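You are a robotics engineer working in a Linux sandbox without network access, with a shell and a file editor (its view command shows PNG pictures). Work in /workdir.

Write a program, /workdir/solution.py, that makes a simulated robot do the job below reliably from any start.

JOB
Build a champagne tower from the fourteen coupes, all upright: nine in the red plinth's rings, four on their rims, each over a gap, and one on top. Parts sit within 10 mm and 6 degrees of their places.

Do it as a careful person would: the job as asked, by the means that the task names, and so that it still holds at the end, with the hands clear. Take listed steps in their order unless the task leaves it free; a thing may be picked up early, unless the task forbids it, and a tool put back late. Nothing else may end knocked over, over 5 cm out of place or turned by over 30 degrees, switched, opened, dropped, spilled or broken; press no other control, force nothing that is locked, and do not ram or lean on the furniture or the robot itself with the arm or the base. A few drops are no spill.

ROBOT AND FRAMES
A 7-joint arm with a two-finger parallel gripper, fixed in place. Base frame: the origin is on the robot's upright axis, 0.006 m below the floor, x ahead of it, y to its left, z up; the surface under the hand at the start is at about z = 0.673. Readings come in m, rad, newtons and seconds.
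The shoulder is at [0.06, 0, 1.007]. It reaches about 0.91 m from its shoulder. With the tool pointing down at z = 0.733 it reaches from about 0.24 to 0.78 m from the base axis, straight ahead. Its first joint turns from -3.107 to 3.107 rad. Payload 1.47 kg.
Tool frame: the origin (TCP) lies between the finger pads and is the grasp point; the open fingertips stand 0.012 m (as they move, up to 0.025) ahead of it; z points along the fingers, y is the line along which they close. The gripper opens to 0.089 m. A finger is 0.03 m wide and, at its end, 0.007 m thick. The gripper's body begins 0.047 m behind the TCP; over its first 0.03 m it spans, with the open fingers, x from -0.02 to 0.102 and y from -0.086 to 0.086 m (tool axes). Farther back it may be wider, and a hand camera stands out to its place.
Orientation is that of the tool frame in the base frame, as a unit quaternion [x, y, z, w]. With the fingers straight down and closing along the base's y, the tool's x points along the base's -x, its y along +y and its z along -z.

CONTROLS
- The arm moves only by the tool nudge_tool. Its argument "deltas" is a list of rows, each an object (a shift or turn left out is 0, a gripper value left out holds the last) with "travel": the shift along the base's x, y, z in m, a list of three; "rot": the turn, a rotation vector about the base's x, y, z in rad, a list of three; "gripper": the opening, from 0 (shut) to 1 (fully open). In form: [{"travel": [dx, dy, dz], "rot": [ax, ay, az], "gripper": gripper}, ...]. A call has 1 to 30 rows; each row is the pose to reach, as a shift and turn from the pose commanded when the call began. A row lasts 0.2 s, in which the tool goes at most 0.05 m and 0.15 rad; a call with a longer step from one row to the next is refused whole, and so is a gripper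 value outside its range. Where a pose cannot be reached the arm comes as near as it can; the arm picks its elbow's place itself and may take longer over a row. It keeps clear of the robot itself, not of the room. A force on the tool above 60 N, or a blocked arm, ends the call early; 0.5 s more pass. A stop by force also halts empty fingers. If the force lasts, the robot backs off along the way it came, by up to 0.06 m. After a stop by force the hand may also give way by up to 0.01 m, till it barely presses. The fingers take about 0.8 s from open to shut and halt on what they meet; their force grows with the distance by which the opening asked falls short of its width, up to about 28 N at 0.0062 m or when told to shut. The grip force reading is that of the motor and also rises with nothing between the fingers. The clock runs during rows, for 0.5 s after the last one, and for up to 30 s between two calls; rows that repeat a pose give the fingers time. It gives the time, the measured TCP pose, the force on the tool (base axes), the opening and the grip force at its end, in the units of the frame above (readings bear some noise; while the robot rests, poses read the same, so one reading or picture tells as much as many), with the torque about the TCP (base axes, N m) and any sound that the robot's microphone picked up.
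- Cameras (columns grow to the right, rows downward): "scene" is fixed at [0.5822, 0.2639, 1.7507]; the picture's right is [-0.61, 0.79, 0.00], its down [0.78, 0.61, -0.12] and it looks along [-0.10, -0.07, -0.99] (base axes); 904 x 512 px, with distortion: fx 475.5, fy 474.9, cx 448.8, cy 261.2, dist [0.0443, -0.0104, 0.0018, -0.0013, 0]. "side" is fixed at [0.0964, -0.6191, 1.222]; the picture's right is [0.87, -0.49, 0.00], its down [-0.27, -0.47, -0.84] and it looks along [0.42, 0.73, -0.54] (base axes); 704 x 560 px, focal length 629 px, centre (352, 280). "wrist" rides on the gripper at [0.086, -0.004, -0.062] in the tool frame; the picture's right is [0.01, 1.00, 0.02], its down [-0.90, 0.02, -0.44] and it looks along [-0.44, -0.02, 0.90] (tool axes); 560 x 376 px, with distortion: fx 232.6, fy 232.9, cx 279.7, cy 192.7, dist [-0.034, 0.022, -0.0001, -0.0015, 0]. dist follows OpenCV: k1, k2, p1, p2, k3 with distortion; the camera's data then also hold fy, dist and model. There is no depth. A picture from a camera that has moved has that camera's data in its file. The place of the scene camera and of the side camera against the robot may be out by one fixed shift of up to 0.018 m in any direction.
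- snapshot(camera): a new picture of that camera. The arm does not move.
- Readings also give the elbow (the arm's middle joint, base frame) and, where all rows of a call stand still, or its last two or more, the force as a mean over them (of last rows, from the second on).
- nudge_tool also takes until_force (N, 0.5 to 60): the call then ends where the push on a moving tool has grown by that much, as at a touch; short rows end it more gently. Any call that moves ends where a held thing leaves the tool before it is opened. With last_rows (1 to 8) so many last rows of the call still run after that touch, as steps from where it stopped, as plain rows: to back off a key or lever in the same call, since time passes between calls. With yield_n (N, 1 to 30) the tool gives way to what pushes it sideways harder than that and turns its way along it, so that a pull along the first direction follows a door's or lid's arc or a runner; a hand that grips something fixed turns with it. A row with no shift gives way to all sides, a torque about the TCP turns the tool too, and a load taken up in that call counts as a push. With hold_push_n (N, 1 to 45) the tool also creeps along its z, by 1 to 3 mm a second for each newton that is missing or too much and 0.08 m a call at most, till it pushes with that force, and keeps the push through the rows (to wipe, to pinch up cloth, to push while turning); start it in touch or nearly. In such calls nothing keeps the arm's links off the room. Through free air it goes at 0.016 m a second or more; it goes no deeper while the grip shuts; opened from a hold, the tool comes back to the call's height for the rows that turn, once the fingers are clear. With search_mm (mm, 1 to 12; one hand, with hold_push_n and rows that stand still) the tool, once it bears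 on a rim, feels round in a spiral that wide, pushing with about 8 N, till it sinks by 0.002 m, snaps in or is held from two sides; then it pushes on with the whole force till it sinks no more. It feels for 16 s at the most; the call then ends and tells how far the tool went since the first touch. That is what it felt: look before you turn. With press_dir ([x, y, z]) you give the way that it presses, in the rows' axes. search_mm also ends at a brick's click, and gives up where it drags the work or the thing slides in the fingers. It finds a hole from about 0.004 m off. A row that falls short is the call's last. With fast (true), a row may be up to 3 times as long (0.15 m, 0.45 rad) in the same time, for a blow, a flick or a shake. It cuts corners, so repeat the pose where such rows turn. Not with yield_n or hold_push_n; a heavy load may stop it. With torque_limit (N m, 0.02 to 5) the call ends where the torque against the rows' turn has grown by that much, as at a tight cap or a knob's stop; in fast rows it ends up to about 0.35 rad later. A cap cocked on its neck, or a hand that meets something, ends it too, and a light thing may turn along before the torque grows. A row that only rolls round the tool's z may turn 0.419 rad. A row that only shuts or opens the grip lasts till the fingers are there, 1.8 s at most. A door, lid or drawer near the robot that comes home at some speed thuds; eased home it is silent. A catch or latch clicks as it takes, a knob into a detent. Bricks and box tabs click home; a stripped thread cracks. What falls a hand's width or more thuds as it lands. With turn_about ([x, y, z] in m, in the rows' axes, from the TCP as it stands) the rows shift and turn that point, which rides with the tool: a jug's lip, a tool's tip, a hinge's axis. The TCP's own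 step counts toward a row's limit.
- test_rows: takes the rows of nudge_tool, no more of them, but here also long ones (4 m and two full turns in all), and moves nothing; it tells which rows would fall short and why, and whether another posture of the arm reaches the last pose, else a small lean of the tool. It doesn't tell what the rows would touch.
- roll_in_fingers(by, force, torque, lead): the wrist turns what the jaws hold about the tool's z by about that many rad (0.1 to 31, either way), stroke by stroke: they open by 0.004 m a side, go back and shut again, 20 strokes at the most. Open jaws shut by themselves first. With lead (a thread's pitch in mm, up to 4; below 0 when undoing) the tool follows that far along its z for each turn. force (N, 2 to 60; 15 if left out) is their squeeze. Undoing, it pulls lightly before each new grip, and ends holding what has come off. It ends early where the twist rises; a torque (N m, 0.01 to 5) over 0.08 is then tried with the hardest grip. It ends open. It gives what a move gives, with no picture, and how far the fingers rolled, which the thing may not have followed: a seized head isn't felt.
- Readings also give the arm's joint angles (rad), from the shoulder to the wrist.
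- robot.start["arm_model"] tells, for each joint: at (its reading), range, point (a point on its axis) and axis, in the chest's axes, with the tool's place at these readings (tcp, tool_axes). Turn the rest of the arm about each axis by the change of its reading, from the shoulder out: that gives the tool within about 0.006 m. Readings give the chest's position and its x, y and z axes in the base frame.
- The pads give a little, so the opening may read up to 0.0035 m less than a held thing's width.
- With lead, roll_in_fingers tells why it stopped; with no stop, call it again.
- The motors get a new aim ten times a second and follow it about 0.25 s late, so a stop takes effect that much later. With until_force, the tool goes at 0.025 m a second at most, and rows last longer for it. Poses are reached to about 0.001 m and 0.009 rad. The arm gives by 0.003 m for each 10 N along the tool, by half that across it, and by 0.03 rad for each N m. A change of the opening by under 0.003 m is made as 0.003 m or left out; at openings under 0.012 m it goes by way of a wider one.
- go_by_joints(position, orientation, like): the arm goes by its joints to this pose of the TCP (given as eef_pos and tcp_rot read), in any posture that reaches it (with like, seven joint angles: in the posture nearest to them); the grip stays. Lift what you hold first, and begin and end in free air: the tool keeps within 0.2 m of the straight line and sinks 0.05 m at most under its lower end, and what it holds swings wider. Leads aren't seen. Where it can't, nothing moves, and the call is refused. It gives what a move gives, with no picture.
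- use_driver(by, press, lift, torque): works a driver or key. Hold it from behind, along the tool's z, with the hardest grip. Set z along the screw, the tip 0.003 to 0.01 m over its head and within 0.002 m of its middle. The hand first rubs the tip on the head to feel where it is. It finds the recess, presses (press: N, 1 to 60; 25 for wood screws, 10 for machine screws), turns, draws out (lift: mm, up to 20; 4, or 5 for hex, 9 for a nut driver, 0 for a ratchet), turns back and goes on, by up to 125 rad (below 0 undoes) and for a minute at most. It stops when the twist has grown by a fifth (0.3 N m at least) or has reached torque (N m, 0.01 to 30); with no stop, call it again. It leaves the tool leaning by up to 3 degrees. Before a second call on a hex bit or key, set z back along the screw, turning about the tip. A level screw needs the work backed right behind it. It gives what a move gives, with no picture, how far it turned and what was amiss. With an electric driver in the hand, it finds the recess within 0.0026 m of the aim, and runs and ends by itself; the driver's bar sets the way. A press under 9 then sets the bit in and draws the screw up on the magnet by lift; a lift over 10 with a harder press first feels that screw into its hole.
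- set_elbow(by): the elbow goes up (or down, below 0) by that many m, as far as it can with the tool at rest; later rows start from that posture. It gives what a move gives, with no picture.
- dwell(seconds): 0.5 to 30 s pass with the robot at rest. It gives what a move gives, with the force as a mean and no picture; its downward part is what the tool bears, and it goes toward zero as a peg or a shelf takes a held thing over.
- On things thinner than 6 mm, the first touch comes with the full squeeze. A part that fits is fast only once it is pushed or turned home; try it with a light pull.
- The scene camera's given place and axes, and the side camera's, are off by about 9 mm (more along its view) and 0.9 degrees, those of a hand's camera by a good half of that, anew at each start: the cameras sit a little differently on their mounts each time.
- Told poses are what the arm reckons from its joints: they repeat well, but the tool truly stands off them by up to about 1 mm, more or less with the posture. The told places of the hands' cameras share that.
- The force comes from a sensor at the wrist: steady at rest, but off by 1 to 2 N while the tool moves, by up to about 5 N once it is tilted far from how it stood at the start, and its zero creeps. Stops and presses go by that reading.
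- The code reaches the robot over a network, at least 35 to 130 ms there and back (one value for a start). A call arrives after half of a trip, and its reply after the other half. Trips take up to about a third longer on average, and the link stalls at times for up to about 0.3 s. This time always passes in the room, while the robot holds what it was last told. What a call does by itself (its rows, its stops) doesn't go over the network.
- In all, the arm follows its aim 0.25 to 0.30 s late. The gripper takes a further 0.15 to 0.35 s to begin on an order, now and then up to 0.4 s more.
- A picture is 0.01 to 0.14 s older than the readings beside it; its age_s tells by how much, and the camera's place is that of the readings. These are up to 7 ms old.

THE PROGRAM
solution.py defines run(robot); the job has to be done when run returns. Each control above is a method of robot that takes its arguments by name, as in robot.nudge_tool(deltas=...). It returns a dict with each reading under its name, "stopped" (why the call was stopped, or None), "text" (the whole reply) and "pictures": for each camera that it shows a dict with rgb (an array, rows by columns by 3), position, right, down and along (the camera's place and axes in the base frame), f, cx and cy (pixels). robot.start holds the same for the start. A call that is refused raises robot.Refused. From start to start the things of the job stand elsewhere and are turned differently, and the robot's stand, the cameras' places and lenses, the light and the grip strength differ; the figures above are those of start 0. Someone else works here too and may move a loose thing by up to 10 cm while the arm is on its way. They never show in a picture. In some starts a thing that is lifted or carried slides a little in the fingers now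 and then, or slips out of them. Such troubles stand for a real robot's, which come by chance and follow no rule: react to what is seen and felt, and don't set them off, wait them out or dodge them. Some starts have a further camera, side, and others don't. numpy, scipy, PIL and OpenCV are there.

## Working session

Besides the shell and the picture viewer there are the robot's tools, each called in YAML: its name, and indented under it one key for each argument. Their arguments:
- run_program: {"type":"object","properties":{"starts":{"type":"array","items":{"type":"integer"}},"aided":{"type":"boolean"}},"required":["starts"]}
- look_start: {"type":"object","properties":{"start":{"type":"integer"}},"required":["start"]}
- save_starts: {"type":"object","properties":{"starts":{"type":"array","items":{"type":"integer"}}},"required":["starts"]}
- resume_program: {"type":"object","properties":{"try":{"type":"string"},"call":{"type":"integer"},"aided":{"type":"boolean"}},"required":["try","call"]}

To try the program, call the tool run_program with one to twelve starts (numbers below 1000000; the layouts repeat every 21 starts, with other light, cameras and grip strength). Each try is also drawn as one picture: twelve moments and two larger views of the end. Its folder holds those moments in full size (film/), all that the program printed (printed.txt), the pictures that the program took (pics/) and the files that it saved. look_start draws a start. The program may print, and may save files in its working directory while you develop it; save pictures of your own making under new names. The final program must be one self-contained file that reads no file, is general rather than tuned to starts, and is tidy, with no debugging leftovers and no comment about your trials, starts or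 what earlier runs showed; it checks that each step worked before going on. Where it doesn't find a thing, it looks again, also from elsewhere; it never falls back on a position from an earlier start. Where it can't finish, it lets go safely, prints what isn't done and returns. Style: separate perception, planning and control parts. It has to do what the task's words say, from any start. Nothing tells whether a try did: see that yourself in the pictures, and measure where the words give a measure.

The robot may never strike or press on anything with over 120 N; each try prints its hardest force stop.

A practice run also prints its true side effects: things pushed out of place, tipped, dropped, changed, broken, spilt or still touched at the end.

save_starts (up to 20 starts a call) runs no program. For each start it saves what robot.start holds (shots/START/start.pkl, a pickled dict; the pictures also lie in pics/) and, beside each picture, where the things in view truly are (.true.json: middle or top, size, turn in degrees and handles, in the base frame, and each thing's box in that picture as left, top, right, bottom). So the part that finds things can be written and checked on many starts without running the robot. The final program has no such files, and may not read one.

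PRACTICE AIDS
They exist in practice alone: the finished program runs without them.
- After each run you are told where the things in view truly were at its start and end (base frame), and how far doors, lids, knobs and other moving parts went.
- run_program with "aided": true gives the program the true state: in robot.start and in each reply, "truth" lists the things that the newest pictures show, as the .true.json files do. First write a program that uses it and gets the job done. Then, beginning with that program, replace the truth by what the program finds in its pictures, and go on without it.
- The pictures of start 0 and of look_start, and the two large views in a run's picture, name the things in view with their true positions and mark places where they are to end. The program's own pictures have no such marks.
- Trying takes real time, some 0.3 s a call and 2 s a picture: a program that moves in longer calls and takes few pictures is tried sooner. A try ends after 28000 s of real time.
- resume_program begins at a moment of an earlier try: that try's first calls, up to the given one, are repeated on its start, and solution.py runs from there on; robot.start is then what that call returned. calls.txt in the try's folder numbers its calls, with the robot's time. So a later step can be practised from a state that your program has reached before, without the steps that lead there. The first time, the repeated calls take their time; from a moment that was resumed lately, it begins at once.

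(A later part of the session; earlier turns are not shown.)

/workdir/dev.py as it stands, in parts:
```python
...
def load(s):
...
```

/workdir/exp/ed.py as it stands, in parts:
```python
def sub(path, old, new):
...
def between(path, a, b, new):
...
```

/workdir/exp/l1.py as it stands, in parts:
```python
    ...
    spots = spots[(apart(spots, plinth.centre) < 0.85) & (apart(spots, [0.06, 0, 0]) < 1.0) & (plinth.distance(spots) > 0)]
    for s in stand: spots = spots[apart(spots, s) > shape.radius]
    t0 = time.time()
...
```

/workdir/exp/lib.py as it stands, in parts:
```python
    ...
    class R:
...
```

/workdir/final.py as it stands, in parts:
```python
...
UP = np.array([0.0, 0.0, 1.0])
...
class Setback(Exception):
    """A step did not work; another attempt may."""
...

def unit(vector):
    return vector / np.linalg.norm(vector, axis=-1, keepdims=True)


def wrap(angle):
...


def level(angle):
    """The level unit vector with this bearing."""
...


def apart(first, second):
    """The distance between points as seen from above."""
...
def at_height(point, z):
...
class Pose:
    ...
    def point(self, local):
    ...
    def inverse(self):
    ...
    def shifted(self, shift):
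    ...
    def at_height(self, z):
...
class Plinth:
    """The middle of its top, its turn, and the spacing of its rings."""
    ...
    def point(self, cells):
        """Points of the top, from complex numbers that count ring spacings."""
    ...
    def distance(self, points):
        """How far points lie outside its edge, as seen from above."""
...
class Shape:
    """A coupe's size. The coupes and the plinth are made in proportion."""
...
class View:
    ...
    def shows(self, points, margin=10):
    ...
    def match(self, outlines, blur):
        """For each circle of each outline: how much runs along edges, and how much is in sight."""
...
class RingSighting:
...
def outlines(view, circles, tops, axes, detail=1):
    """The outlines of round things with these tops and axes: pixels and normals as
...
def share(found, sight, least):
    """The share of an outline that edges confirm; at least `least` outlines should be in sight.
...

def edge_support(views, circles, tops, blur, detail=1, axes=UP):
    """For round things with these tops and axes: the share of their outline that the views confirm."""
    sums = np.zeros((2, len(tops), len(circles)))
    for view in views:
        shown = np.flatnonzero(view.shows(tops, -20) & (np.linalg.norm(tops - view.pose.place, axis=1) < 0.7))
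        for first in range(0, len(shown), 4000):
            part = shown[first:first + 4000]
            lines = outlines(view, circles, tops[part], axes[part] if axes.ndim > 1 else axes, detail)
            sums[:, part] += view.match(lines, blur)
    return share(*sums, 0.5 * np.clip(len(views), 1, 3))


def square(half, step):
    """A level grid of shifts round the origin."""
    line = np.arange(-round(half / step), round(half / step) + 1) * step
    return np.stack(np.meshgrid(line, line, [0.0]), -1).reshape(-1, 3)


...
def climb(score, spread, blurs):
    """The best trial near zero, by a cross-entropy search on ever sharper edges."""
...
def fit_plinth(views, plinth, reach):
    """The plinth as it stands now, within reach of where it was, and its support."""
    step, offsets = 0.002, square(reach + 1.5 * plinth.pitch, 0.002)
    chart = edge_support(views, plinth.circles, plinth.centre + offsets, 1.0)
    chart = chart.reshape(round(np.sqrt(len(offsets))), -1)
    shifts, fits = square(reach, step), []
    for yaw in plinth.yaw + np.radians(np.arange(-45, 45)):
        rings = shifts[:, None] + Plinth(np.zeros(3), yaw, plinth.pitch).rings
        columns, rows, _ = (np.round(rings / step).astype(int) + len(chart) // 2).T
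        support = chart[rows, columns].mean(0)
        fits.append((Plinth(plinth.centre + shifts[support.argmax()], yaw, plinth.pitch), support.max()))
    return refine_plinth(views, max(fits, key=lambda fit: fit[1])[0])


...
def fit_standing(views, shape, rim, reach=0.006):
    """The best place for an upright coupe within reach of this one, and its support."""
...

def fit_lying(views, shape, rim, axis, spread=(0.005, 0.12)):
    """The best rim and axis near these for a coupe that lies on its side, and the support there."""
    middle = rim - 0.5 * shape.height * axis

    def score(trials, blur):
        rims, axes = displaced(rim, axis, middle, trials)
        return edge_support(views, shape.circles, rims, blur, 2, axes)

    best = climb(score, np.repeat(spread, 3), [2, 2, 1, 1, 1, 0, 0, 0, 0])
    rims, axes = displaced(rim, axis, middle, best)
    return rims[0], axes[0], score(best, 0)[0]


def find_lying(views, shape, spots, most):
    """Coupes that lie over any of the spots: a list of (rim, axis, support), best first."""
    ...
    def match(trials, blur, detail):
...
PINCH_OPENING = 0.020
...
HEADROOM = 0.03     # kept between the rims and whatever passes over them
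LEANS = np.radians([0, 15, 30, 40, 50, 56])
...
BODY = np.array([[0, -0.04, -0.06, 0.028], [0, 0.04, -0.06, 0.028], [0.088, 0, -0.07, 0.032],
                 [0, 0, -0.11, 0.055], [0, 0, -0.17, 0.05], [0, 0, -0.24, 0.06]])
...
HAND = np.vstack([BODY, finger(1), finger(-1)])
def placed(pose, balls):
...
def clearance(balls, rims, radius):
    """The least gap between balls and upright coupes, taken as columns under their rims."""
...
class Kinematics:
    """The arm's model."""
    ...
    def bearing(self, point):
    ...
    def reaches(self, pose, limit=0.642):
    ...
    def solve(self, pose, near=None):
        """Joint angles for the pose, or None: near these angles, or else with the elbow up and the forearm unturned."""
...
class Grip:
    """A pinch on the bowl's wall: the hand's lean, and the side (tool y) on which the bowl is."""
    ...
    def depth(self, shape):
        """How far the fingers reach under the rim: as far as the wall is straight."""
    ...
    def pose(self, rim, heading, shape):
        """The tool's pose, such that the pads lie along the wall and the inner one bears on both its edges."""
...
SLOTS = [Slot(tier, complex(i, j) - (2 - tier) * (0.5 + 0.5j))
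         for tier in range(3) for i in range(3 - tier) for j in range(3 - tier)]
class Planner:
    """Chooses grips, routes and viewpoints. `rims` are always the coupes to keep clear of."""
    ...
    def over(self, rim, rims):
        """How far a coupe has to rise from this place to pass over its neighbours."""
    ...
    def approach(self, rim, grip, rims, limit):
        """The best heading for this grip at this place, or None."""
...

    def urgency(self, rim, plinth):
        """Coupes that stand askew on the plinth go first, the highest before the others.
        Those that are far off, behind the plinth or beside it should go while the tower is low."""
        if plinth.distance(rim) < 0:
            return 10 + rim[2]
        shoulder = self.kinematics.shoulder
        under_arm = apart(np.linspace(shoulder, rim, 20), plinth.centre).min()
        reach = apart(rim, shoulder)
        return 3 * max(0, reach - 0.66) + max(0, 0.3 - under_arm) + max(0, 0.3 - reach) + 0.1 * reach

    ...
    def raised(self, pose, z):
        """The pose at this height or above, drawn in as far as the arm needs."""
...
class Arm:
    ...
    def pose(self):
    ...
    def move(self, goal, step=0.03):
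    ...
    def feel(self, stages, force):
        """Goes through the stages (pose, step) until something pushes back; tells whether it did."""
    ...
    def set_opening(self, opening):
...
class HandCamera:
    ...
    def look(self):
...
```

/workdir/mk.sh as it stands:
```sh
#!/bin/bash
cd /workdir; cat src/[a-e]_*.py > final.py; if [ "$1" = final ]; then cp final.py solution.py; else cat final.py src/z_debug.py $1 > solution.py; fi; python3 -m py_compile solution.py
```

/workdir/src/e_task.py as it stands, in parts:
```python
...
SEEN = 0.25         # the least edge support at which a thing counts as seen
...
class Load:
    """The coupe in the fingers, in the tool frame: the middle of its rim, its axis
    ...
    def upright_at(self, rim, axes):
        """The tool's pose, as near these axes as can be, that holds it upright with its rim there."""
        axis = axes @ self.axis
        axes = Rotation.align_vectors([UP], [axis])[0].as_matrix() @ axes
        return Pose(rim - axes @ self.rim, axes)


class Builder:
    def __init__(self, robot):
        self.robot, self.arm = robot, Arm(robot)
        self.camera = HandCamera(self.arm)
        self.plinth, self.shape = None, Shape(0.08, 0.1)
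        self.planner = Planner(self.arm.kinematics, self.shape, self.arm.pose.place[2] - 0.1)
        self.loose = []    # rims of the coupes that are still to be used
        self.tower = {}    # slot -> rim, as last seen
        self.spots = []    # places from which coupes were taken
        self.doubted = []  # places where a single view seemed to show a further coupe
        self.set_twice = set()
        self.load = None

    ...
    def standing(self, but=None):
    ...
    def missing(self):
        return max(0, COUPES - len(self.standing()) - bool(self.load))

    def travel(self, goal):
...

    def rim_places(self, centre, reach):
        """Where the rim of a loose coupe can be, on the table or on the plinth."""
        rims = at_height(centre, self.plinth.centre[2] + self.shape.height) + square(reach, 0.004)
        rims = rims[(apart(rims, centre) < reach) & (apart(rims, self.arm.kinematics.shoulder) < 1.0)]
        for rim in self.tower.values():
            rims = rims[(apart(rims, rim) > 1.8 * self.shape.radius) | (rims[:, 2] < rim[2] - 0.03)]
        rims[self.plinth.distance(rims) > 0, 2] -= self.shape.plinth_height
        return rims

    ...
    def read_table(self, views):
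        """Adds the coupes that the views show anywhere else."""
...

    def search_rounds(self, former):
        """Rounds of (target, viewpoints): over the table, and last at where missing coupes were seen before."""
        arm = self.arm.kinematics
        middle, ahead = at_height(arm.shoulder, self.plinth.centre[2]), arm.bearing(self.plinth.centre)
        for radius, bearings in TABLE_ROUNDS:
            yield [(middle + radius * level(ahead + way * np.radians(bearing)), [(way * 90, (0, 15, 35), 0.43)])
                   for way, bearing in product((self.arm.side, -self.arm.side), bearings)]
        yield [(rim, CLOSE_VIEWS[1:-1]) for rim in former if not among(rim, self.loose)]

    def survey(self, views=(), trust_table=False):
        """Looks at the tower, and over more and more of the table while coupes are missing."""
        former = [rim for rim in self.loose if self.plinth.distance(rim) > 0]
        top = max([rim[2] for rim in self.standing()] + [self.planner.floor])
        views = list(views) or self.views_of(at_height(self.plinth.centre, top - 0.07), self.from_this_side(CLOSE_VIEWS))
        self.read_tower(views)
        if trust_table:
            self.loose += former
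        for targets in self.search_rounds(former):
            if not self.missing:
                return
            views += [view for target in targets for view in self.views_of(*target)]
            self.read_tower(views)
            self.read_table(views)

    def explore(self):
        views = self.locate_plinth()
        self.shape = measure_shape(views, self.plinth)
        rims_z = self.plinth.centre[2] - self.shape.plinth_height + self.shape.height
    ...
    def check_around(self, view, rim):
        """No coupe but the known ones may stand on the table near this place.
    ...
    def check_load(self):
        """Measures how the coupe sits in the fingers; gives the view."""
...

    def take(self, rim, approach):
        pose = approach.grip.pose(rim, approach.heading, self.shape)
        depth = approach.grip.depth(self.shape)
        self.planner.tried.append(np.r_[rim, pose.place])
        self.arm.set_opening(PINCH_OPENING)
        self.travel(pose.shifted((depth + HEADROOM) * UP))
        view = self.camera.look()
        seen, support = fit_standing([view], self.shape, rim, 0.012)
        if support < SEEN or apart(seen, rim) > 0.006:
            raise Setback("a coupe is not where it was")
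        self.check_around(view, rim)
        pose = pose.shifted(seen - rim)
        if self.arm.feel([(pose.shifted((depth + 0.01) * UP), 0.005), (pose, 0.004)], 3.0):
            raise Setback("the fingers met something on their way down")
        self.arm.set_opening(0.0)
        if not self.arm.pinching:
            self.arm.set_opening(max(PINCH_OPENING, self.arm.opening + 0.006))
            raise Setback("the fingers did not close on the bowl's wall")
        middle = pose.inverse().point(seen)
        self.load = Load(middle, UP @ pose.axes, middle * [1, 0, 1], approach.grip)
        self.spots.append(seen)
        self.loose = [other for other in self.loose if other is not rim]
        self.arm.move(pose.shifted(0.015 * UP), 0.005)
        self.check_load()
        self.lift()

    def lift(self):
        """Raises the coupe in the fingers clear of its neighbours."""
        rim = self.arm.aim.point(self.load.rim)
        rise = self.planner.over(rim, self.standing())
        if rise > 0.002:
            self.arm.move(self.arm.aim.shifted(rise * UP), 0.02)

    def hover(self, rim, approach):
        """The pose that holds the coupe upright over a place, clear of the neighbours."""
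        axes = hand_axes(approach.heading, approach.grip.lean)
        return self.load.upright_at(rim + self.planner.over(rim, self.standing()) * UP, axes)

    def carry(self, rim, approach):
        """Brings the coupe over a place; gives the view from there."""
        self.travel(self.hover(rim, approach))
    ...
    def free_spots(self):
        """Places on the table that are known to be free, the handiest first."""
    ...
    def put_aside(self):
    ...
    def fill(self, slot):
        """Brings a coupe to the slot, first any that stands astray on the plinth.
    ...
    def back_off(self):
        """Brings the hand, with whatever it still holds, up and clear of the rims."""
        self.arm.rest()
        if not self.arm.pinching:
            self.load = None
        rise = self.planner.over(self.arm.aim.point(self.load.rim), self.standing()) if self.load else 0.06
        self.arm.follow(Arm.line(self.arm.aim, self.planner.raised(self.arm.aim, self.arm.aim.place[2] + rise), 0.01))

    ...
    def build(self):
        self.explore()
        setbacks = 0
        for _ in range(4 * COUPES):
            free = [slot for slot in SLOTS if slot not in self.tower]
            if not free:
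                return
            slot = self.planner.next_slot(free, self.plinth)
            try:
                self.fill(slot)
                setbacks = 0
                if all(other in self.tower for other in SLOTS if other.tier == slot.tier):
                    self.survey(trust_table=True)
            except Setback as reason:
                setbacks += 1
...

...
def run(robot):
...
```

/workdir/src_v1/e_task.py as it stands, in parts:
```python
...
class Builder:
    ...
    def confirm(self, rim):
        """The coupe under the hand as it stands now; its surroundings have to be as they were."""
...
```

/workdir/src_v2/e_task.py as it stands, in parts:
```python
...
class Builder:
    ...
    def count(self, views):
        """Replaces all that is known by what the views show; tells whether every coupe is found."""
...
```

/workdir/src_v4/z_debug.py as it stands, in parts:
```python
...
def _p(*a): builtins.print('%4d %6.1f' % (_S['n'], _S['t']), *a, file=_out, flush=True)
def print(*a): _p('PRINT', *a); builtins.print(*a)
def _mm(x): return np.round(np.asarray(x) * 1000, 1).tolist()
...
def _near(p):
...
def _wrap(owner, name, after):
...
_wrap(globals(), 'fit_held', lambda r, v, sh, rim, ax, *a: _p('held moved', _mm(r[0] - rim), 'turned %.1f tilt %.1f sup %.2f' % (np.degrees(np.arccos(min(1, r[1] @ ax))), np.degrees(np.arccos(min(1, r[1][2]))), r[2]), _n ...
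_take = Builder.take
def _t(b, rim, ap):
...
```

```bash
cd /workdir; cat > exp/l2.py <<'E'
import sys, time, json; sys.path.insert(0, '/workdir/exp')
from lib import *
from collections import Counter
rng = np.random.default_rng(0); C = Counter()
def truth(s):
    tr = json.load(open(f'/workdir/shots/{s}/pics/000_scene.true.json'))
    return tr if isinstance(tr, list) else next(v for v in tr.values() if isinstance(v, list))
for s in range(int(sys.argv[1]), 21, 2):
    st = pickle.load(open(f'shots/{s}/start.pkl', 'rb')); K = Kinematics(st); tr = truth(s)
    pl = next(t for t in tr if 'plinth' in t['name']); cs = [t for t in tr if 'coupe' in t['name']]; H = cs[0]['size'][2]
    P = Plinth(np.array(pl['centre']) + H / 12 * UP, np.radians(pl['yaw']), 0.303 * pl['size'][0]); sh = Shape(P.pitch, H)
    rims = [np.array(t['centre']) + H / 2 * UP for t in cs]; table = rims[0][2] - H; PL = Planner(K, sh, rims[0][2])
    if s == 0: print(K.limits)
    for k in range(10):
        i = rng.integers(len(rims)); others = [r for j, r in enumerate(rims) if j != i and rng.random() < 0.6]
        for _ in range(100):
            a = unit(level(rng.uniform(0, 6.28)) + 0.08 * UP); rim = at_height(rims[i], table + sh.radius) + level(rng.uniform(0, 6.28)) * rng.uniform(0, 0.04) + a * [1, 1, 0] * H * 0.6
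            pts = [rim - f * H * a for f in (0.2, 0.9)]
            if all(apart(p, o) > 1.7 * sh.radius for p in pts for o in others) and all(P.distance(p) > sh.radius for p in pts): break
        frame = Pose(rim, Rotation.align_vectors([a], [UP])[0].as_matrix()); res = set()
        for lean, side, hd in product(np.radians([56, 40, 20, -40, -56]), (1, -1), np.radians(np.arange(0, 360, 20))):
            g = Grip(abs(lean), side if lean > 0 else -side); pose = frame @ g.pose(np.zeros(3), hd, sh)
            if lean < 0: pose = pose @ Pose(np.zeros(3), np.diag([-1., -1, 1]))
            back = pose.shifted(0.04 * a); up = back.shifted(0.2 * UP)
            balls = np.vstack([placed(pose, HAND), placed(back, HAND)])
            floor = np.where(P.distance(balls[:, :3]) < balls[:, 3], P.centre[2], table)
            if (balls[:, 2] - balls[:, 3] - floor).min() < 0.008 or not K.reaches(back) or not K.reaches(pose): continue
            key = '+' if lean > 0 else '-'
            free = clearance(balls, others, sh.radius) > 0.008
            if key + ('now' if free else 'later') in res: continue
            if K.solve(pose) is None or K.solve(back) is None or K.solve(PL.raised(back, up.place[2])) is None: continue
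            res.add(key + 'later')
            if free: res.add(key + 'now')
        C['n'] += 1
        for r in res: C[r] += 1
        C['any now'] += bool(res & {'+now', '-now'}); C['any later'] += bool(res)
        if not res: print(s, 'none: reach %.2f heading %.0f' % (apart(rim, K.shoulder), np.degrees(wrap(np.arctan2(a[1], a[0]) - K.bearing(rim)))))
print(C)
E
python3 exp/l2.py 0 > /tmp/a.txt & python3 exp/l2.py 1 > /tmp/b.txt; wait; cat /tmp/a.txt /tmp/b.txt | paste -sd' ' | fold -w 200
```

```text
[[-3.05433  3.05433]  [-2.02458  2.05949]  [-3.05433  3.05433]  [-0.05236  3.15905]  [-3.05433  3.05433]  [-1.65806  3.10669]  [-3.05433  3.05433]] 0 none: reach 0.88 heading 14 0 none: reach 0.55 hea
ding 11 0 none: reach 0.78 heading -12 2 none: reach 0.28 heading -171 4 none: reach 0.18 heading -166 4 none: reach 0.60 heading -27 6 none: reach 0.77 heading 65 6 none: reach 0.77 heading 13 6 none
: reach 0.73 heading 59 10 none: reach 0.61 heading -29 10 none: reach 0.21 heading 162 10 none: reach 0.69 heading -1 10 none: reach 0.23 heading 156 10 none: reach 0.25 heading 176 12 none: reach 0.
67 heading -26 12 none: reach 0.74 heading 43 14 none: reach 0.67 heading -34 14 none: reach 0.90 heading -24 14 none: reach 0.85 heading -86 16 none: reach 0.75 heading 41 16 none: reach 0.69 heading
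 -17 16 none: reach 0.68 heading 42 18 none: reach 0.68 heading -37 18 none: reach 0.66 heading 15 20 none: reach 0.64 heading -6 Counter({'n': 110, 'any later': 85, '-later': 82, '+later': 82, 'any n
ow': 58, '-now': 57, '+now': 55}) 1 none: reach 0.73 heading -28 3 none: reach 0.72 heading -17 3 none: reach 0.67 heading 15 5 none: reach 0.80 heading 51 5 none: reach 0.69 heading -31 7 none: reach
 0.77 heading 50 9 none: reach 0.59 heading 10 9 none: reach 0.80 heading 34 9 none: reach 0.61 heading -2 11 none: reach 0.93 heading -25 13 none: reach 0.22 heading 179 13 none: reach 0.71 heading 4
9 13 none: reach 0.64 heading -14 13 none: reach 0.67 heading -3 15 none: reach 0.62 heading -16 15 none: reach 0.76 heading -2 17 none: reach 0.67 heading 26 17 none: reach 0.78 heading -9 17 none: r
each 0.61 heading 3 17 none: reach 0.62 heading -18 19 none: reach 0.74 heading 15 19 none: reach 0.72 heading -6 19 none: reach 0.74 heading 19 19 none: reach 0.69 heading -31 Counter({'n': 100, '+la
ter': 76, 'any later': 76, '-later': 74, 'any now': 57, '-now': 56, '+now': 50})
```

```bash
cd /workdir; python3 - <<'E'
import sys; sys.path.insert(0,'exp')
from ed import *
between('b', 'def edge_support', 'def square', '''def edge_support(views, circles, tops, blur, detail=1, axes=UP):
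    """For round things with these tops and axes: the share of their outline that the views confirm.
    Seen edge-on, a circle looks like any straight line, so such views don't count."""
    sums = np.zeros((2, len(tops), len(circles)))
    for view in views:
        rays = tops - view.pose.place
        ranges = np.linalg.norm(rays, axis=1)
        shown = np.flatnonzero(view.shows(tops, -20) & (ranges < 0.7) & (np.abs((rays * axes).sum(1)) > 0.2 * ranges))
        for first in range(0, len(shown), 4000):
            part = shown[first:first + 4000]
            lines = outlines(view, circles, tops[part], axes[part] if axes.ndim > 1 else axes, detail)
            sums[:, part] += view.match(lines, blur)
    return share(*sums, 0.5 * np.clip(len(views), 1, 3))


''')
sub('b', 'def fit_lying(views, shape, rim, axis, spread=(0.005, 0.12)):', 'def fit_lying(views, shape, rim, axis):')
sub('b', 'climb(score, np.repeat(spread, 3), [2, 2, 1, 1, 1, 0, 0, 0, 0])', 'climb(score, np.array([0.005, 0.005, 0.0007, 0.01, 0.01, 0.12]), [2, 2, 1, 1, 1, 0, 0, 0])')
sub('exp/l1.py', "    for s in stand: spots", "    first = np.array([t['centre'] for t in json.load(open('shots/%s/pics/000_scene.true.json' % run.split('start')[1]))])\n    spots = spots[apart(spots[:, None], first).min(1) < 0.25]\n    for s in stand: spots")
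sub('exp/l1.py', 'import sys, time', 'import sys, time, json')
E
./mk.sh; head -c 300 shots/4/pics/000_scene.true.json; echo; for p in "10 4" "9 12"; do for s in $p; do python3 exp/l1.py runs/024_start$s > /tmp/l$s.txt 2>&1 & done; wait; done; cat /tmp/l10.txt /tmp/l4.txt /tmp/l9.txt /tmp/l12.txt | cut -c1-100
```

```text
{"time_s": 0.0, "things": [{"name": "red plinth", "centre": [0.473, 0.257, 0.784], "size": [0.247, 0.247, 0.018], "yaw": -79.0, "tilt": 0, "foot_top_z": [0.775, 0.793], "box": [392, 178, 556, 346]}, {"name": "champagne coupe", "centre": [0.241, 0.379, 0.829], "size": [0.073, 0.071, 0.109], "yaw": -1
runs/024_start10 32 Shape(pitch=np.float64(0.06955454047975015), height=np.float64(0.094000000000000
   true {'centre': [0.345, -0.078, 0.765], 'size': [0.068, 0.066, 0.094], 'yaw': -80.0, 'tilt': 86, 
   true {'centre': [0.642, -0.326, 0.764], 'size': [0.068, 0.066, 0.094], 'yaw': 112.0, 'tilt': 86, 
   true {'centre': [0.339, -0.395, 0.765], 'size': [0.068, 0.066, 0.094], 'yaw': -48.0, 'tilt': 86, 
Traceback (most recent call last):
  File "/workdir/exp/l1.py", line 17, in <module>
    first = np.array([t['centre'] for t in json.load(open('shots/%s/pics/000_scene.true.json' % run.
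                      ~^^^^^^^^^^
TypeError: string indices must be integers, not 'str'
runs/024_start4 24 Shape(pitch=np.float64(0.07490570847896666), height=np.float64(0.1090000000000000
   true {'centre': [0.047, 0.5, 0.023], 'size': [0.073, 0.071, 0.109], 'yaw': -47.0, 'tilt': 86, 'fo
   true {'centre': [0.762, 0.36, 0.807], 'size': [0.073, 0.071, 0.109], 'yaw': -121.0, 'tilt': 86, '
   true {'centre': [7.437, 3.785, -60.063], 'size': [0.073, 0.071, 0.109], 'yaw': -19.0, 'tilt': 172
Traceback (most recent call last):
  File "/workdir/exp/l1.py", line 17, in <module>
    first = np.array([t['centre'] for t in json.load(open('shots/%s/pics/000_scene.true.json' % run.
                      ~^^^^^^^^^^
TypeError: string indices must be integers, not 'str'
runs/024_start9 24 Shape(pitch=np.float64(0.08764240678101176), height=np.float64(0.0915000000000000
   true {'centre': [-0.661, 1.11, 0.029], 'size': [0.086, 0.084, 0.091], 'yaw': 99.0, 'tilt': 84, 'f
   true {'centre': [0.771, 0.205, 0.798], 'size': [0.086, 0.084, 0.091], 'yaw': -138.0, 'tilt': 84, 
   true {'centre': [0.51, 0.328, 0.798], 'size': [0.086, 0.084, 0.091], 'yaw': 102.0, 'tilt': 84, 'f
Traceback (most recent call last):
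  File "/workdir/exp/l1.py", line 17, in <module>
    first = np.array([t['centre'] for t in json.load(open('shots/%s/pics/000_scene.true.json' % run.
                      ~^^^^^^^^^^
TypeError: string indices must be integers, not 'str'
runs/024_start12 24 Shape(pitch=np.float64(0.08460079803397848), height=np.float64(0.116000000000000
   true {'centre': [0.18, 0.41, 0.866], 'size': [0.082, 0.08, 0.115], 'yaw': -115.0, 'tilt': 86, 'fo
   true {'centre': [0.764, -0.173, 0.866], 'size': [0.082, 0.08, 0.115], 'yaw': 7.0, 'tilt': 86, 'fo
Traceback (most recent call last):
  File "/workdir/exp/l1.py", line 17, in <module>
    first = np.array([t['centre'] for t in json.load(open('shots/%s/pics/000_scene.true.json' % run.
                      ~^^^^^^^^^^
TypeError: string indices must be integers, not 'str'
```

```bash
cd /workdir; sed -i "s/run.split('start')\[1\]))\])/run.split('start')[1]))['things']])/" exp/l1.py; for p in "10 4" "9 12"; do for s in $p; do python3 exp/l1.py runs/024_start$s > /tmp/l$s.txt 2>&1 & done; wait; done; cat /tmp/l10.txt /tmp/l4.txt /tmp/l9.txt /tmp/l12.txt | grep -v true | cut -c1-70
```

```text
runs/024_start10 32 Shape(pitch=np.float64(0.06955454047975015), heigh
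   found [ 0.3454 -0.0784  0.7657] [0.4  0.91 0.08] 0.29
   found [ 0.3384 -0.3952  0.7653] [-0.75 -0.66  0.07] 0.26
   found [ 0.2881 -0.461   0.7628] [0.45 0.89 0.11] 0.16
   found [0.3771 0.0081 0.7643] [-0.34 -0.94  0.01] 0.14
   found [ 0.6629 -0.3648  0.7639] [0.3  0.95 0.09] 0.12
   found [ 0.1426 -0.001   0.7629] [-1.    0.02  0.09] 0.12
   time 43.87542700767517
runs/024_start4 24 Shape(pitch=np.float64(0.07490570847896666), height
   found [0.7618 0.3607 0.8079] [ 0.86 -0.5   0.06] 0.48
   found [0.8579 0.3049 0.8077] [-0.85  0.53  0.02] 0.26
   found [0.8399 0.3456 0.8074] [-0.99 -0.15  0.07] 0.24
   found [0.7354 0.5212 0.8065] [-0.91  0.39  0.12] 0.2
   found [0.6803 0.4257 0.8061] [ 0.77 -0.64  0.01] 0.18
   time 43.55695867538452
runs/024_start9 24 Shape(pitch=np.float64(0.08764240678101176), height
   found [0.5101 0.327  0.7969] [-0.99 -0.11  0.09] 0.31
   found [0.7696 0.2049 0.7977] [ 0.03 -0.99  0.1 ] 0.29
   found [0.602  0.7251 0.7967] [ 0.07 -0.99  0.12] 0.2
   found [0.7823 0.1297 0.796 ] [-0.29  0.95  0.11] 0.17
   found [0.6909 0.6364 0.7973] [-0.98  0.18  0.05] 0.15
   found [ 0.7303 -0.2165  0.799 ] [-0.91 -0.39  0.09] 0.14
   time 39.713924169540405
runs/024_start12 24 Shape(pitch=np.float64(0.08460079803397848), heigh
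   found [ 0.7655 -0.172   0.8665] [ 0.16 -0.98  0.06] 0.45
   found [0.1788 0.4119 0.8672] [-0.87  0.49  0.07] 0.45
   found [ 0.7837 -0.2883  0.8655] [-0.11  0.99  0.02] 0.24
   found [ 0.4843 -0.3712  0.8674] [-0.98 -0.19  0.07] 0.19
   found [0.0793 0.4696 0.8667] [ 0.87 -0.5   0.03] 0.19
   time 38.2667121887207
```

```bash
cd /workdir; python3 - <<'E'
import sys; sys.path.insert(0,'exp')
from ed import *
sub('a', '''def unit(vector):''', '''def turn_onto(first, second):
    """The least turn that takes the direction `first` to the direction `second`."""
    return Rotation.align_vectors([second], [first])[0].as_matrix()


def unit(vector):''')
sub('b', '[0.005, 0.005, 0.0007, 0.01, 0.01, 0.12]', '[0.005, 0.005, 0.002, 0.04, 0.04, 0.12]')
sub('c', '''    def urgency(self''', '''    def pickup(self, rim, axis, plinth, rims):
        """A grip and its pose for a coupe that lies on its side, closing as level as can be; or None."""
        arm, radius, frame = self.kinematics, self.shape.radius, Pose(rim, turn_onto(UP, axis))
        options = [(grip, frame @ grip.pose(np.zeros(3), heading, self.shape))
                   for grip in (Grip(LEANS[-1], 1), Grip(LEANS[-1], -1)) for heading in np.radians(range(0, 360, 10))]
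        for grip, pose in sorted(options, key=lambda option: abs(option[1].axes[2, 1])):
            low = [pose, pose.shifted((grip.depth(self.shape) + 0.01) * axis)]
            way = low + [p.at_height(self.floor + radius + 2 * HEADROOM) for p in low]
            balls = np.vstack([placed(p, HAND) for p in low])
            ground = plinth.centre[2] - self.shape.plinth_height * (plinth.distance(balls[:, :3]) > balls[:, 3])
            room = min((balls[:, 2] - balls[:, 3] - ground).min(), clearance(balls, rims, radius))
            if room < 0.008 or not all(map(arm.reaches, way)):
                continue
            postures = [arm.solve(p) for p in way]
            if any(joints is None for joints in postures) or np.ptp(postures, axis=0).max() > 1.0:
                continue
            if clearance(arm.balls(postures[0], BODY)[0], rims, radius) > 0.015:
                return grip, pose
        return None

    def urgency(self''')
sub('e', '''        axis = axes @ self.axis
        axes = Rotation.align_vectors([UP], [axis])[0].as_matrix() @ axes
''', '''        axes = turn_onto(axes @ self.axis, UP) @ axes
''')
sub('e', '''        self.tower = {} ''', '''        self.fallen = []   # rims and axes of the coupes that lie on their sides
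        self.tower = {} ''')
sub('e', 'COUPES - len(self.standing()) - bool(self.load)', 'COUPES - len(self.standing()) - len(self.fallen) - bool(self.load)')
sub('e', 'def rim_places(self, centre, reach):', 'def rim_places(self, centre, reach, step=0.004):')
sub('e', 'square(reach, 0.004)', 'square(reach, step)')
sub('e', '''    def search_rounds(self''', '''    def read_fallen(self, views):
        """Adds the coupes that the views show lying near any place where coupes have been."""
        spots = self.rim_places(self.plinth.centre, 0.85, 0.008) - self.shape.height * UP
        spots = spots[apart(spots[:, None], self.spots + self.loose + [self.plinth.centre]).min(1) < 0.25]
        for rim in self.loose:
            spots = spots[apart(spots, rim) > self.shape.radius]
        self.fallen = []
        found = find_lying(views, self.shape, spots, self.missing + 4)[:self.missing]
        self.fallen = [(rim, axis) for rim, axis, support in found if support > 0.85 * SEEN]

    def search_rounds(self''')
sub('e', '''        if trust_table:
            self.loose += former
''', '''        if trust_table:
            self.loose += former
        else:
            self.fallen = []
''')
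sub('e', '''            self.read_table(views)

''', '''            self.read_table(views)
        if self.missing:
            self.read_fallen(views)

''')
between('e', '    def take(self', '    def hover(self', '''    def take(self, rim, approach):
        """Takes a coupe that stands."""
        pose = approach.grip.pose(rim, approach.heading, self.shape)
        self.planner.tried.append(np.r_[rim, pose.place])
        self.arm.set_opening(PINCH_OPENING)
        self.travel(pose.shifted((approach.grip.depth(self.shape) + HEADROOM) * UP))
        view = self.camera.look()
        seen, support = fit_standing([view], self.shape, rim, 0.012)
        if support < SEEN or apart(seen, rim) > 0.006:
            raise Setback("a coupe is not where it was")
        self.check_around(view, rim)
        self.pinch(pose.shifted(seen - rim), seen, UP, approach.grip)
        self.spots.append(seen)
        self.loose = [other for other in self.loose if other is not rim]
        self.lift_off()

    def take_fallen(self):
        """Takes a coupe that lies on its side, if there is room to do so and to stand it up."""
        for rim, axis in self.fallen:
            grip, pose = self.planner.pickup(rim, axis, self.plinth, self.standing()) or (None, None)
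            if grip and any(self.planner.approach(spot, grip, self.standing(), 0.625) for spot in self.free_spots()):
                break
        else:
            return False
        front = pose.shifted((grip.depth(self.shape) + 0.01) * axis)
        self.arm.set_opening(PINCH_OPENING)
        self.travel(front.at_height(self.planner.floor + 2 * HEADROOM))
        if self.arm.feel([(front, 0.005)], 3.0):
            raise Setback("the hand met something on its way down")
        seen, _, support = fit_lying([self.camera.look()], self.shape, rim, axis)
        if support < 0.85 * SEEN or apart(seen, rim) > 0.008:
            raise Setback("a fallen coupe is not where it was")
        self.pinch(pose.shifted(seen - rim), seen, axis, grip)
        self.fallen = [other for other in self.fallen if other[0] is not rim]
        self.lift_off()
        return True

    def pinch(self, pose, rim, axis, grip):
        """Brings the fingers over the bowl's wall along the coupe's axis, and shuts them."""
        front = pose.shifted((grip.depth(self.shape) + 0.01) * axis)
        if not self.arm.feel([(front, 0.005), (pose, 0.004)], 3.0):
            self.arm.set_opening(0.0)
        if not self.arm.pinching:
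            self.arm.set_opening(max(PINCH_OPENING, self.arm.opening + 0.006))
            self.arm.move(front, 0.005)
            raise Setback("the fingers did not get hold of the bowl's wall")
        middle = pose.inverse().point(rim)
        self.load = Load(middle, axis @ pose.axes, middle * [1, 0, 1], grip)

    def lift_off(self):
        self.arm.move(self.arm.aim.shifted(0.015 * UP), 0.005)
        self.check_load()
        self.lift()

    def rise(self):
        """How far the coupe in the fingers has to go up to pass over its neighbours."""
        top = placed(self.arm.aim, self.load.balls(self.shape))[:, 2].min() + self.shape.height
        return self.planner.over(at_height(self.arm.aim.point(self.load.rim), top), self.standing())

    def lift(self):
        if self.rise() > 0.002:
            self.arm.move(self.arm.aim.shifted(self.rise() * UP), 0.02)

''')
sub('e', '''        rise = self.planner.over(self.arm.aim.point(self.load.rim), self.standing()) if self.load else 0.06
''', '''        rise = self.rise() if self.load else 0.06
''')
sub('e', '''            try:
                self.fill(slot)
''', '''            try:
                if not self.load and self.take_fallen():
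                    self.put_aside()
                self.fill(slot)
''')
sub('z', "_take = Builder.take", '''_wrap(globals(), 'fit_lying', lambda r, v, sh, rim, ax: _p('lying', len(v), _mm(r[0]), _mm(r[0] - rim), np.round(r[1], 2), 'sup %.2f' % r[2], _near(r[0] - sh.height / 2 * r[1])))
_wrap(Planner, 'pickup', lambda r, pl, rim, ax, *a: _p('PICKUP', _mm(rim), np.round(ax, 2), r and (r[0], np.round(r[1].axes[2], 2))))
_take = Builder.take''')
E
cat > exp/i2.py <<'E'
# injection: one coupe is let go in mid-air; the run ends once it stands again or after the first tier
_lo = Builder.lift_off
def _l(b):
    _lo(b); _S['k'] = _S.get('k', 0) + 1
    if _S['k'] == 4:
        b.arm.move(b.arm.aim.shifted(-0.05 * UP)); b.arm.set_opening(b.arm.opening + 0.007); b.arm.set_opening(0.02); b.robot.dwell(seconds=3)
        raise Setback('INJECTED drop')
Builder.lift_off = _l
_f = Builder.fill
def _fi(b, slot):
    if _S.get('k', 0) >= 4 and not b.fallen:
        print('END OF TEST missing', b.missing, 'tower', len(b.tower)); b.tower = dict.fromkeys(SLOTS, b.plinth.centre); b.survey = lambda **k: 0; return
    _f(b, slot)
Builder.fill = _fi
E
./mk.sh exp/i2.py
```

```text
(no output)
```

run_program:
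  starts: [1,3,6,8,13,16]
  aided: true

```text
start 1: the program ran to its end; ended at 475 s after 303 calls; force stops 0; side effects: toast coupe14 is still touched; picture: runs/027_start1/film.png
truly, at the start (base frame, m): red plinth middle [0.373, 0.244, 0.874], turned 124.0 degrees; champagne coupe middle [0.124, 0.305, 0.921], turned 170.0 degrees; champagne coupe middle [0.695, -0.051, 0.921], turned 3.0 degrees; champagne coupe middle [0.211, 0.422, 0.921], turned 32.0 degrees; champagne coupe middle [0.551, 0.083, 0.921], turned -71.0 degrees; champagne coupe middle [0.357, 0.516, 0.921], turned 153.0 degrees; champagne coupe middle [0.595, 0.422, 0.921], turned -99.0 degrees; champagne coupe middle [0.078, 0.434, 0.921], turned 40.0 degrees; champagne coupe middle [0.471, -0.059, 0.921], turned 43.0 degrees; champagne coupe middle [0.215, 0.673, 0.921], turned 110.0 degrees; champagne coupe middle [0.597, -0.084, 0.921], turned -132.0 degrees; champagne coupe middle [-0.066, 0.503, 0.921], turned 1.0 degrees; champagne coupe middle [0.77, 0.086, 0.921], turned 5.0 degrees; champagne coupe middle [0.008, 0.592, 0.921], turned -47.0 degrees; champagne coupe middle [0.685, 0.161, 0.921], turned 82.0 degrees
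truly, at the end (base frame, m): red plinth middle [0.373, 0.244, 0.874], turned 124.0 degrees; champagne coupe middle [0.124, 0.305, 0.921], turned 170.0 degrees; champagne coupe middle [0.695, -0.051, 0.921], turned 3.0 degrees; champagne coupe middle [0.211, 0.422, 0.921], turned 32.0 degrees; champagne coupe middle [0.551, 0.083, 0.921], turned -71.0 degrees; champagne coupe middle [0.444, 0.292, 0.94], turned 111.0 degrees; champagne coupe middle [0.396, 0.363, 0.94], turned -89.0 degrees; champagne coupe middle [0.078, 0.434, 0.921], turned 40.0 degrees; champagne coupe middle [0.471, -0.059, 0.921], turned 43.0 degrees; champagne coupe middle [0.215, 0.673, 0.921], turned 110.0 degrees; champagne coupe middle [0.597, -0.084, 0.921], turned -132.0 degrees; champagne coupe middle [-0.066, 0.503, 0.921], turned 1.0 degrees; champagne coupe middle [0.494, 0.221, 0.94], turned 54.0 degrees; champagne coupe middle [0.008, 0.592, 0.921], turned -47.0 degrees; champagne coupe middle [-0.034, 0.329, 1.176], turned 139.0 degrees
Leaving out a view: a move ended early (out of reach).
Looking again: INJECTED drop.
Leaving out a view: a move ended early (out of reach).
Looking again: a move ended early (out of reach).
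Putting the coupe aside did not work: a move ended early (out of reach).
Leaving out a view: a move ended early (out of reach).
END OF TEST missing 0 tower 3
The tower stands.

start 3: the program ran to its end; ended at 709 s after 474 calls; force stops 0; side effects: none; picture: runs/027_start3/film.png
truly, at the start (base frame, m): red plinth middle [0.659, 0.19, 0.699], turned 79.0 degrees; champagne coupe middle [0.396, 0.72, 0.74], turned 22.0 degrees; champagne coupe middle [0.441, 0.131, 0.74], turned -107.0 degrees; champagne coupe middle [0.722, 0.46, 0.74], turned -40.0 degrees; champagne coupe middle [0.428, -0.163, 0.74], turned 99.0 degrees; champagne coupe middle [0.593, 0.649, 0.74], turned -157.0 degrees; champagne coupe middle [0.606, -0.245, 0.74], turned -116.0 degrees; champagne coupe middle [0.4, 0.295, 0.74], turned -39.0 degrees; champagne coupe middle [0.403, -0.061, 0.74], turned -70.0 degrees; champagne coupe middle [0.471, 0.572, 0.74], turned 79.0 degrees; champagne coupe middle [0.524, -0.042, 0.74], turned -99.0 degrees; champagne coupe middle [0.565, 0.441, 0.74], turned -86.0 degrees; champagne coupe middle [0.645, -0.067, 0.74], turned -7.0 degrees; champagne coupe middle [0.356, 0.549, 0.74], turned -70.0 degrees; champagne coupe middle [0.473, -0.32, 0.74], turned 22.0 degrees
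truly, at the end (base frame, m): red plinth middle [0.659, 0.19, 0.699], turned 79.0 degrees; champagne coupe middle [0.678, 0.276, 0.756], turned -18.0 degrees; champagne coupe middle [0.66, 0.189, 0.756], turned -131.0 degrees; champagne coupe middle [0.765, 0.261, 0.756], turned -56.0 degrees; champagne coupe middle [0.428, -0.163, 0.74], turned 99.0 degrees; champagne coupe middle [0.747, 0.175, 0.756], turned 167.0 degrees; champagne coupe middle [0.606, -0.245, 0.74], turned -116.0 degrees; champagne coupe middle [0.572, 0.207, 0.756], turned -60.0 degrees; champagne coupe middle [0.403, -0.061, 0.74], turned -70.0 degrees; champagne coupe middle [0.401, 0.296, 0.74], turned -178.0 degrees; champagne coupe middle [0.642, 0.101, 0.756], turned -82.0 degrees; champagne coupe middle [0.73, 0.085, 0.756], turned -109.0 degrees; champagne coupe middle [0.589, 0.296, 0.756], turned 30.0 degrees; champagne coupe middle [0.351, 0.549, 0.74], turned -72.0 degrees; champagne coupe middle [0.473, -0.32, 0.74], turned 22.0 degrees
Looking again: INJECTED drop.
END OF TEST missing 0 tower 8
The tower stands.

start 6: the program ran to its end; ended at 736 s after 475 calls; force stops 0; side effects: none; picture: runs/027_start6/film.png
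truly, at the start (base frame, m): red plinth middle [0.507, 0.171, 0.71], turned -87.0 degrees; champagne coupe middle [0.287, 0.072, 0.75], turned 67.0 degrees; champagne coupe middle [0.351, -0.053, 0.75], turned 61.0 degrees; champagne coupe middle [0.438, 0.4, 0.75], turned -147.0 degrees; champagne coupe middle [0.464, -0.104, 0.75], turned -93.0 degrees; champagne coupe middle [0.696, 0.327, 0.75], turned -12.0 degrees; champagne coupe middle [0.704, 0.062, 0.75], turned -149.0 degrees; champagne coupe middle [0.333, 0.349, 0.75], turned -30.0 degrees; champagne coupe middle [0.35, -0.178, 0.75], turned 66.0 degrees; champagne coupe middle [0.424, 0.527, 0.75], turned -100.0 degrees; champagne coupe middle [0.515, -0.304, 0.75], turned -164.0 degrees; champagne coupe middle [0.641, 0.429, 0.75], turned -122.0 degrees; champagne coupe middle [0.61, -0.125, 0.75], turned 125.0 degrees; champagne coupe middle [0.378, 0.681, 0.75], turned 16.0 degrees; champagne coupe middle [0.39, -0.315, 0.75], turned -175.0 degrees
truly, at the end (base frame, m): red plinth middle [0.507, 0.171, 0.71], turned -87.0 degrees; champagne coupe middle [0.506, 0.169, 0.765], turned 1.0 degrees; champagne coupe middle [0.351, -0.053, 0.75], turned 61.0 degrees; champagne coupe middle [0.501, 0.254, 0.765], turned -162.0 degrees; champagne coupe middle [0.464, -0.104, 0.75], turned -93.0 degrees; champagne coupe middle [0.584, 0.259, 0.765], turned -102.0 degrees; champagne coupe middle [0.61, -0.124, 0.75], turned -34.0 degrees; champagne coupe middle [0.511, 0.086, 0.765], turned -71.0 degrees; champagne coupe middle [0.35, -0.178, 0.75], turned 66.0 degrees; champagne coupe middle [0.417, 0.25, 0.765], turned -151.0 degrees; champagne coupe middle [0.515, -0.304, 0.75], turned -164.0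 degrees; champagne coupe middle [0.589, 0.175, 0.765], turned -49.0 degrees; champagne coupe middle [0.423, 0.165, 0.765], turned 161.0 degrees; champagne coupe middle [0.595, 0.091, 0.765], turned 49.0 degrees; champagne coupe middle [0.39, -0.315, 0.75], turned -175.0 degrees
Looking again: INJECTED drop.
END OF TEST missing 0 tower 8
The tower stands.

start 8: the program ran to its end; ended at 296 s after 211 calls; force stops 0; side effects: none; picture: runs/027_start8/film.png
truly, at the start (base frame, m): red plinth middle [0.454, 0.294, 0.8], turned 1.0 degrees; champagne coupe middle [0.273, 0.466, 0.839], turned 142.0 degrees; champagne coupe middle [0.259, 0.195, 0.839], turned 159.0 degrees; champagne coupe middle [0.385, 0.488, 0.839], turned 1.0 degrees; champagne coupe middle [0.444, 0.063, 0.839], turned -82.0 degrees; champagne coupe middle [0.678, 0.409, 0.839], turned 69.0 degrees; champagne coupe middle [0.575, 0.033, 0.839], turned 19.0 degrees; champagne coupe middle [0.314, 0.579, 0.839], turned -86.0 degrees; champagne coupe middle [0.341, 0.092, 0.839], turned -133.0 degrees; champagne coupe middle [0.423, 0.628, 0.839], turned -92.0 degrees; champagne coupe middle [0.325, -0.042, 0.839], turned 105.0 degrees; champagne coupe middle [0.586, 0.703, 0.839], turned 16.0 degrees; champagne coupe middle [0.451, -0.071, 0.839], turned 76.0 degrees; champagne coupe middle [0.532, 0.49, 0.839], turned 159.0 degrees; champagne coupe middle [0.553, -0.072, 0.839], turned 66.0 degrees
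truly, at the end (base frame, m): red plinth middle [0.454, 0.294, 0.8], turned 1.0 degrees; champagne coupe middle [0.273, 0.466, 0.839], turned 142.0 degrees; champagne coupe middle [0.259, 0.195, 0.839], turned 159.0 degrees; champagne coupe middle [0.385, 0.488, 0.839], turned 1.0 degrees; champagne coupe middle [0.444, 0.063, 0.839], turned -82.0 degrees; champagne coupe middle [0.538, 0.295, 0.854], turned 64.0 degrees; champagne coupe middle [0.575, 0.033, 0.839], turned 19.0 degrees; champagne coupe middle [0.314, 0.579, 0.839], turned -86.0 degrees; champagne coupe middle [0.341, 0.092, 0.839], turned -133.0 degrees; champagne coupe middle [0.453, 0.38, 0.854], turned -144.0 degrees; champagne coupe middle [0.325, -0.042, 0.839], turned 105.0 degrees; champagne coupe middle [0.539, 0.383, 0.854], turned -15.0 degrees; champagne coupe middle [0.451, -0.071, 0.839], turned 76.0 degrees; champagne coupe middle [0.49, 0.479, 0.839], turned 157.0 degrees; champagne coupe middle [0.553, -0.072, 0.839], turned 66.0 degrees
Looking again: INJECTED drop.
END OF TEST missing 0 tower 3
The tower stands.

start 13: the program ran to its end; ended at 320 s after 228 calls; force stops 0; side effects: toast coupe6 was dropped, not set down; picture: runs/027_start13/film.png
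truly, at the start (base frame, m): red plinth middle [0.463, 0.15, 0.796], turned -90.0 degrees; champagne coupe middle [0.252, 0.4, 0.842], turned -166.0 degrees; champagne coupe middle [0.356, -0.055, 0.842], turned 170.0 degrees; champagne coupe middle [0.359, 0.344, 0.842], turned -148.0 degrees; champagne coupe middle [0.284, -0.179, 0.842], turned -29.0 degrees; champagne coupe middle [0.549, 0.337, 0.842], turned -160.0 degrees; champagne coupe middle [0.705, 0.18, 0.842], turned 128.0 degrees; champagne coupe middle [0.416, 0.717, 0.842], turned 169.0 degrees; champagne coupe middle [0.712, -0.156, 0.842], turned 175.0 degrees; champagne coupe middle [0.727, 0.419, 0.842], turned 151.0 degrees; champagne coupe middle [0.571, -0.306, 0.842], turned 82.0 degrees; champagne coupe middle [0.577, 0.6, 0.842], turned 46.0 degrees; champagne coupe middle [0.392, -0.198, 0.842], turned 133.0 degrees; champagne coupe middle [0.372, 0.48, 0.842], turned -6.0 degrees; champagne coupe middle [0.32, -0.307, 0.842], turned 143.0 degrees
truly, at the end (base frame, m): red plinth middle [0.463, 0.15, 0.796], turned -90.0 degrees; champagne coupe middle [0.252, 0.4, 0.842], turned -166.0 degrees; champagne coupe middle [0.356, -0.055, 0.842], turned 170.0 degrees; champagne coupe middle [0.359, 0.344, 0.842], turned -148.0 degrees; champagne coupe middle [0.284, -0.179, 0.842], turned -29.0 degrees; champagne coupe middle [0.549, 0.337, 0.842], turned -160.0 degrees; champagne coupe middle [0.644, 0.16, 0.842], turned 127.0 degrees; champagne coupe middle [0.549, 0.069, 0.86], turned 107.0 degrees; champagne coupe middle [0.712, -0.156, 0.842], turned 175.0 degrees; champagne coupe middle [0.542, 0.233, 0.86], turned 136.0 degrees; champagne coupe middle [0.571, -0.306, 0.842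], turned 82.0 degrees; champagne coupe middle [0.544, 0.153, 0.86], turned 13.0 degrees; champagne coupe middle [0.392, -0.198, 0.842], turned 133.0 degrees; champagne coupe middle [0.372, 0.48, 0.842], turned -6.0 degrees; champagne coupe middle [0.32, -0.307, 0.842], turned 143.0 degrees
Looking again: INJECTED drop.
END OF TEST missing 0 tower 3
The tower stands.

start 16: the program ran to its end; ended at 821 s after 542 calls; force stops 0; side effects: none; picture: runs/027_start16/film.png
truly, at the start (base frame, m): red plinth middle [0.491, 0.184, 0.799], turned -48.0 degrees; champagne coupe middle [0.361, 0.324, 0.836], turned -58.0 degrees; champagne coupe middle [0.537, -0.045, 0.836], turned 139.0 degrees; champagne coupe middle [0.363, 0.064, 0.836], turned 132.0 degrees; champagne coupe middle [0.638, 0.048, 0.836], turned 128.0 degrees; champagne coupe middle [0.552, 0.383, 0.836], turned -175.0 degrees; champagne coupe middle [0.764, 0.279, 0.836], turned 73.0 degrees; champagne coupe middle [0.202, 0.365, 0.836], turned 76.0 degrees; champagne coupe middle [0.787, -0.097, 0.836], turned -147.0 degrees; champagne coupe middle [0.292, 0.535, 0.836], turned -67.0 degrees; champagne coupe middle [0.631, -0.151, 0.836], turned -10.0 degrees; champagne coupe middle [0.567, 0.488, 0.836], turned -106.0 degrees; champagne coupe middle [0.713, -0.04, 0.836], turned 10.0 degrees; champagne coupe middle [0.161, 0.521, 0.836], turned -150.0 degrees; champagne coupe middle [0.714, -0.283, 0.836], turned -61.0 degrees
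truly, at the end (base frame, m): red plinth middle [0.491, 0.184, 0.799], turned -48.0 degrees; champagne coupe middle [0.437, 0.136, 0.851], turned -83.0 degrees; champagne coupe middle [0.537, -0.045, 0.836], turned 139.0 degrees; champagne coupe middle [0.442, 0.24, 0.851], turned 155.0 degrees; champagne coupe middle [0.491, 0.184, 0.851], turned 171.0 degrees; champagne coupe middle [0.361, 0.323, 0.837], turned 73.0 degrees; champagne coupe middle [0.596, 0.176, 0.851], turned 71.0 degrees; champagne coupe middle [0.202, 0.365, 0.836], turned 76.0 degrees; champagne coupe middle [0.546, 0.233, 0.851], turned -110.0 degrees; champagne coupe middle [0.292, 0.535, 0.836], turned -67.0 degrees; champagne coupe middle [0.631, -0.151, 0.836], turned -10.0 degrees; champagne coupe middle [0.497, 0.288, 0.851], turned 156.0 degrees; champagne coupe middle [0.485, 0.078, 0.851], turned 82.0 degrees; champagne coupe middle [0.161, 0.521, 0.836], turned -150.0 degrees; champagne coupe middle [0.541, 0.127, 0.851], turned 66.0 degrees
Looking again: INJECTED drop.
END OF TEST missing 0 tower 8
The tower stands.
```

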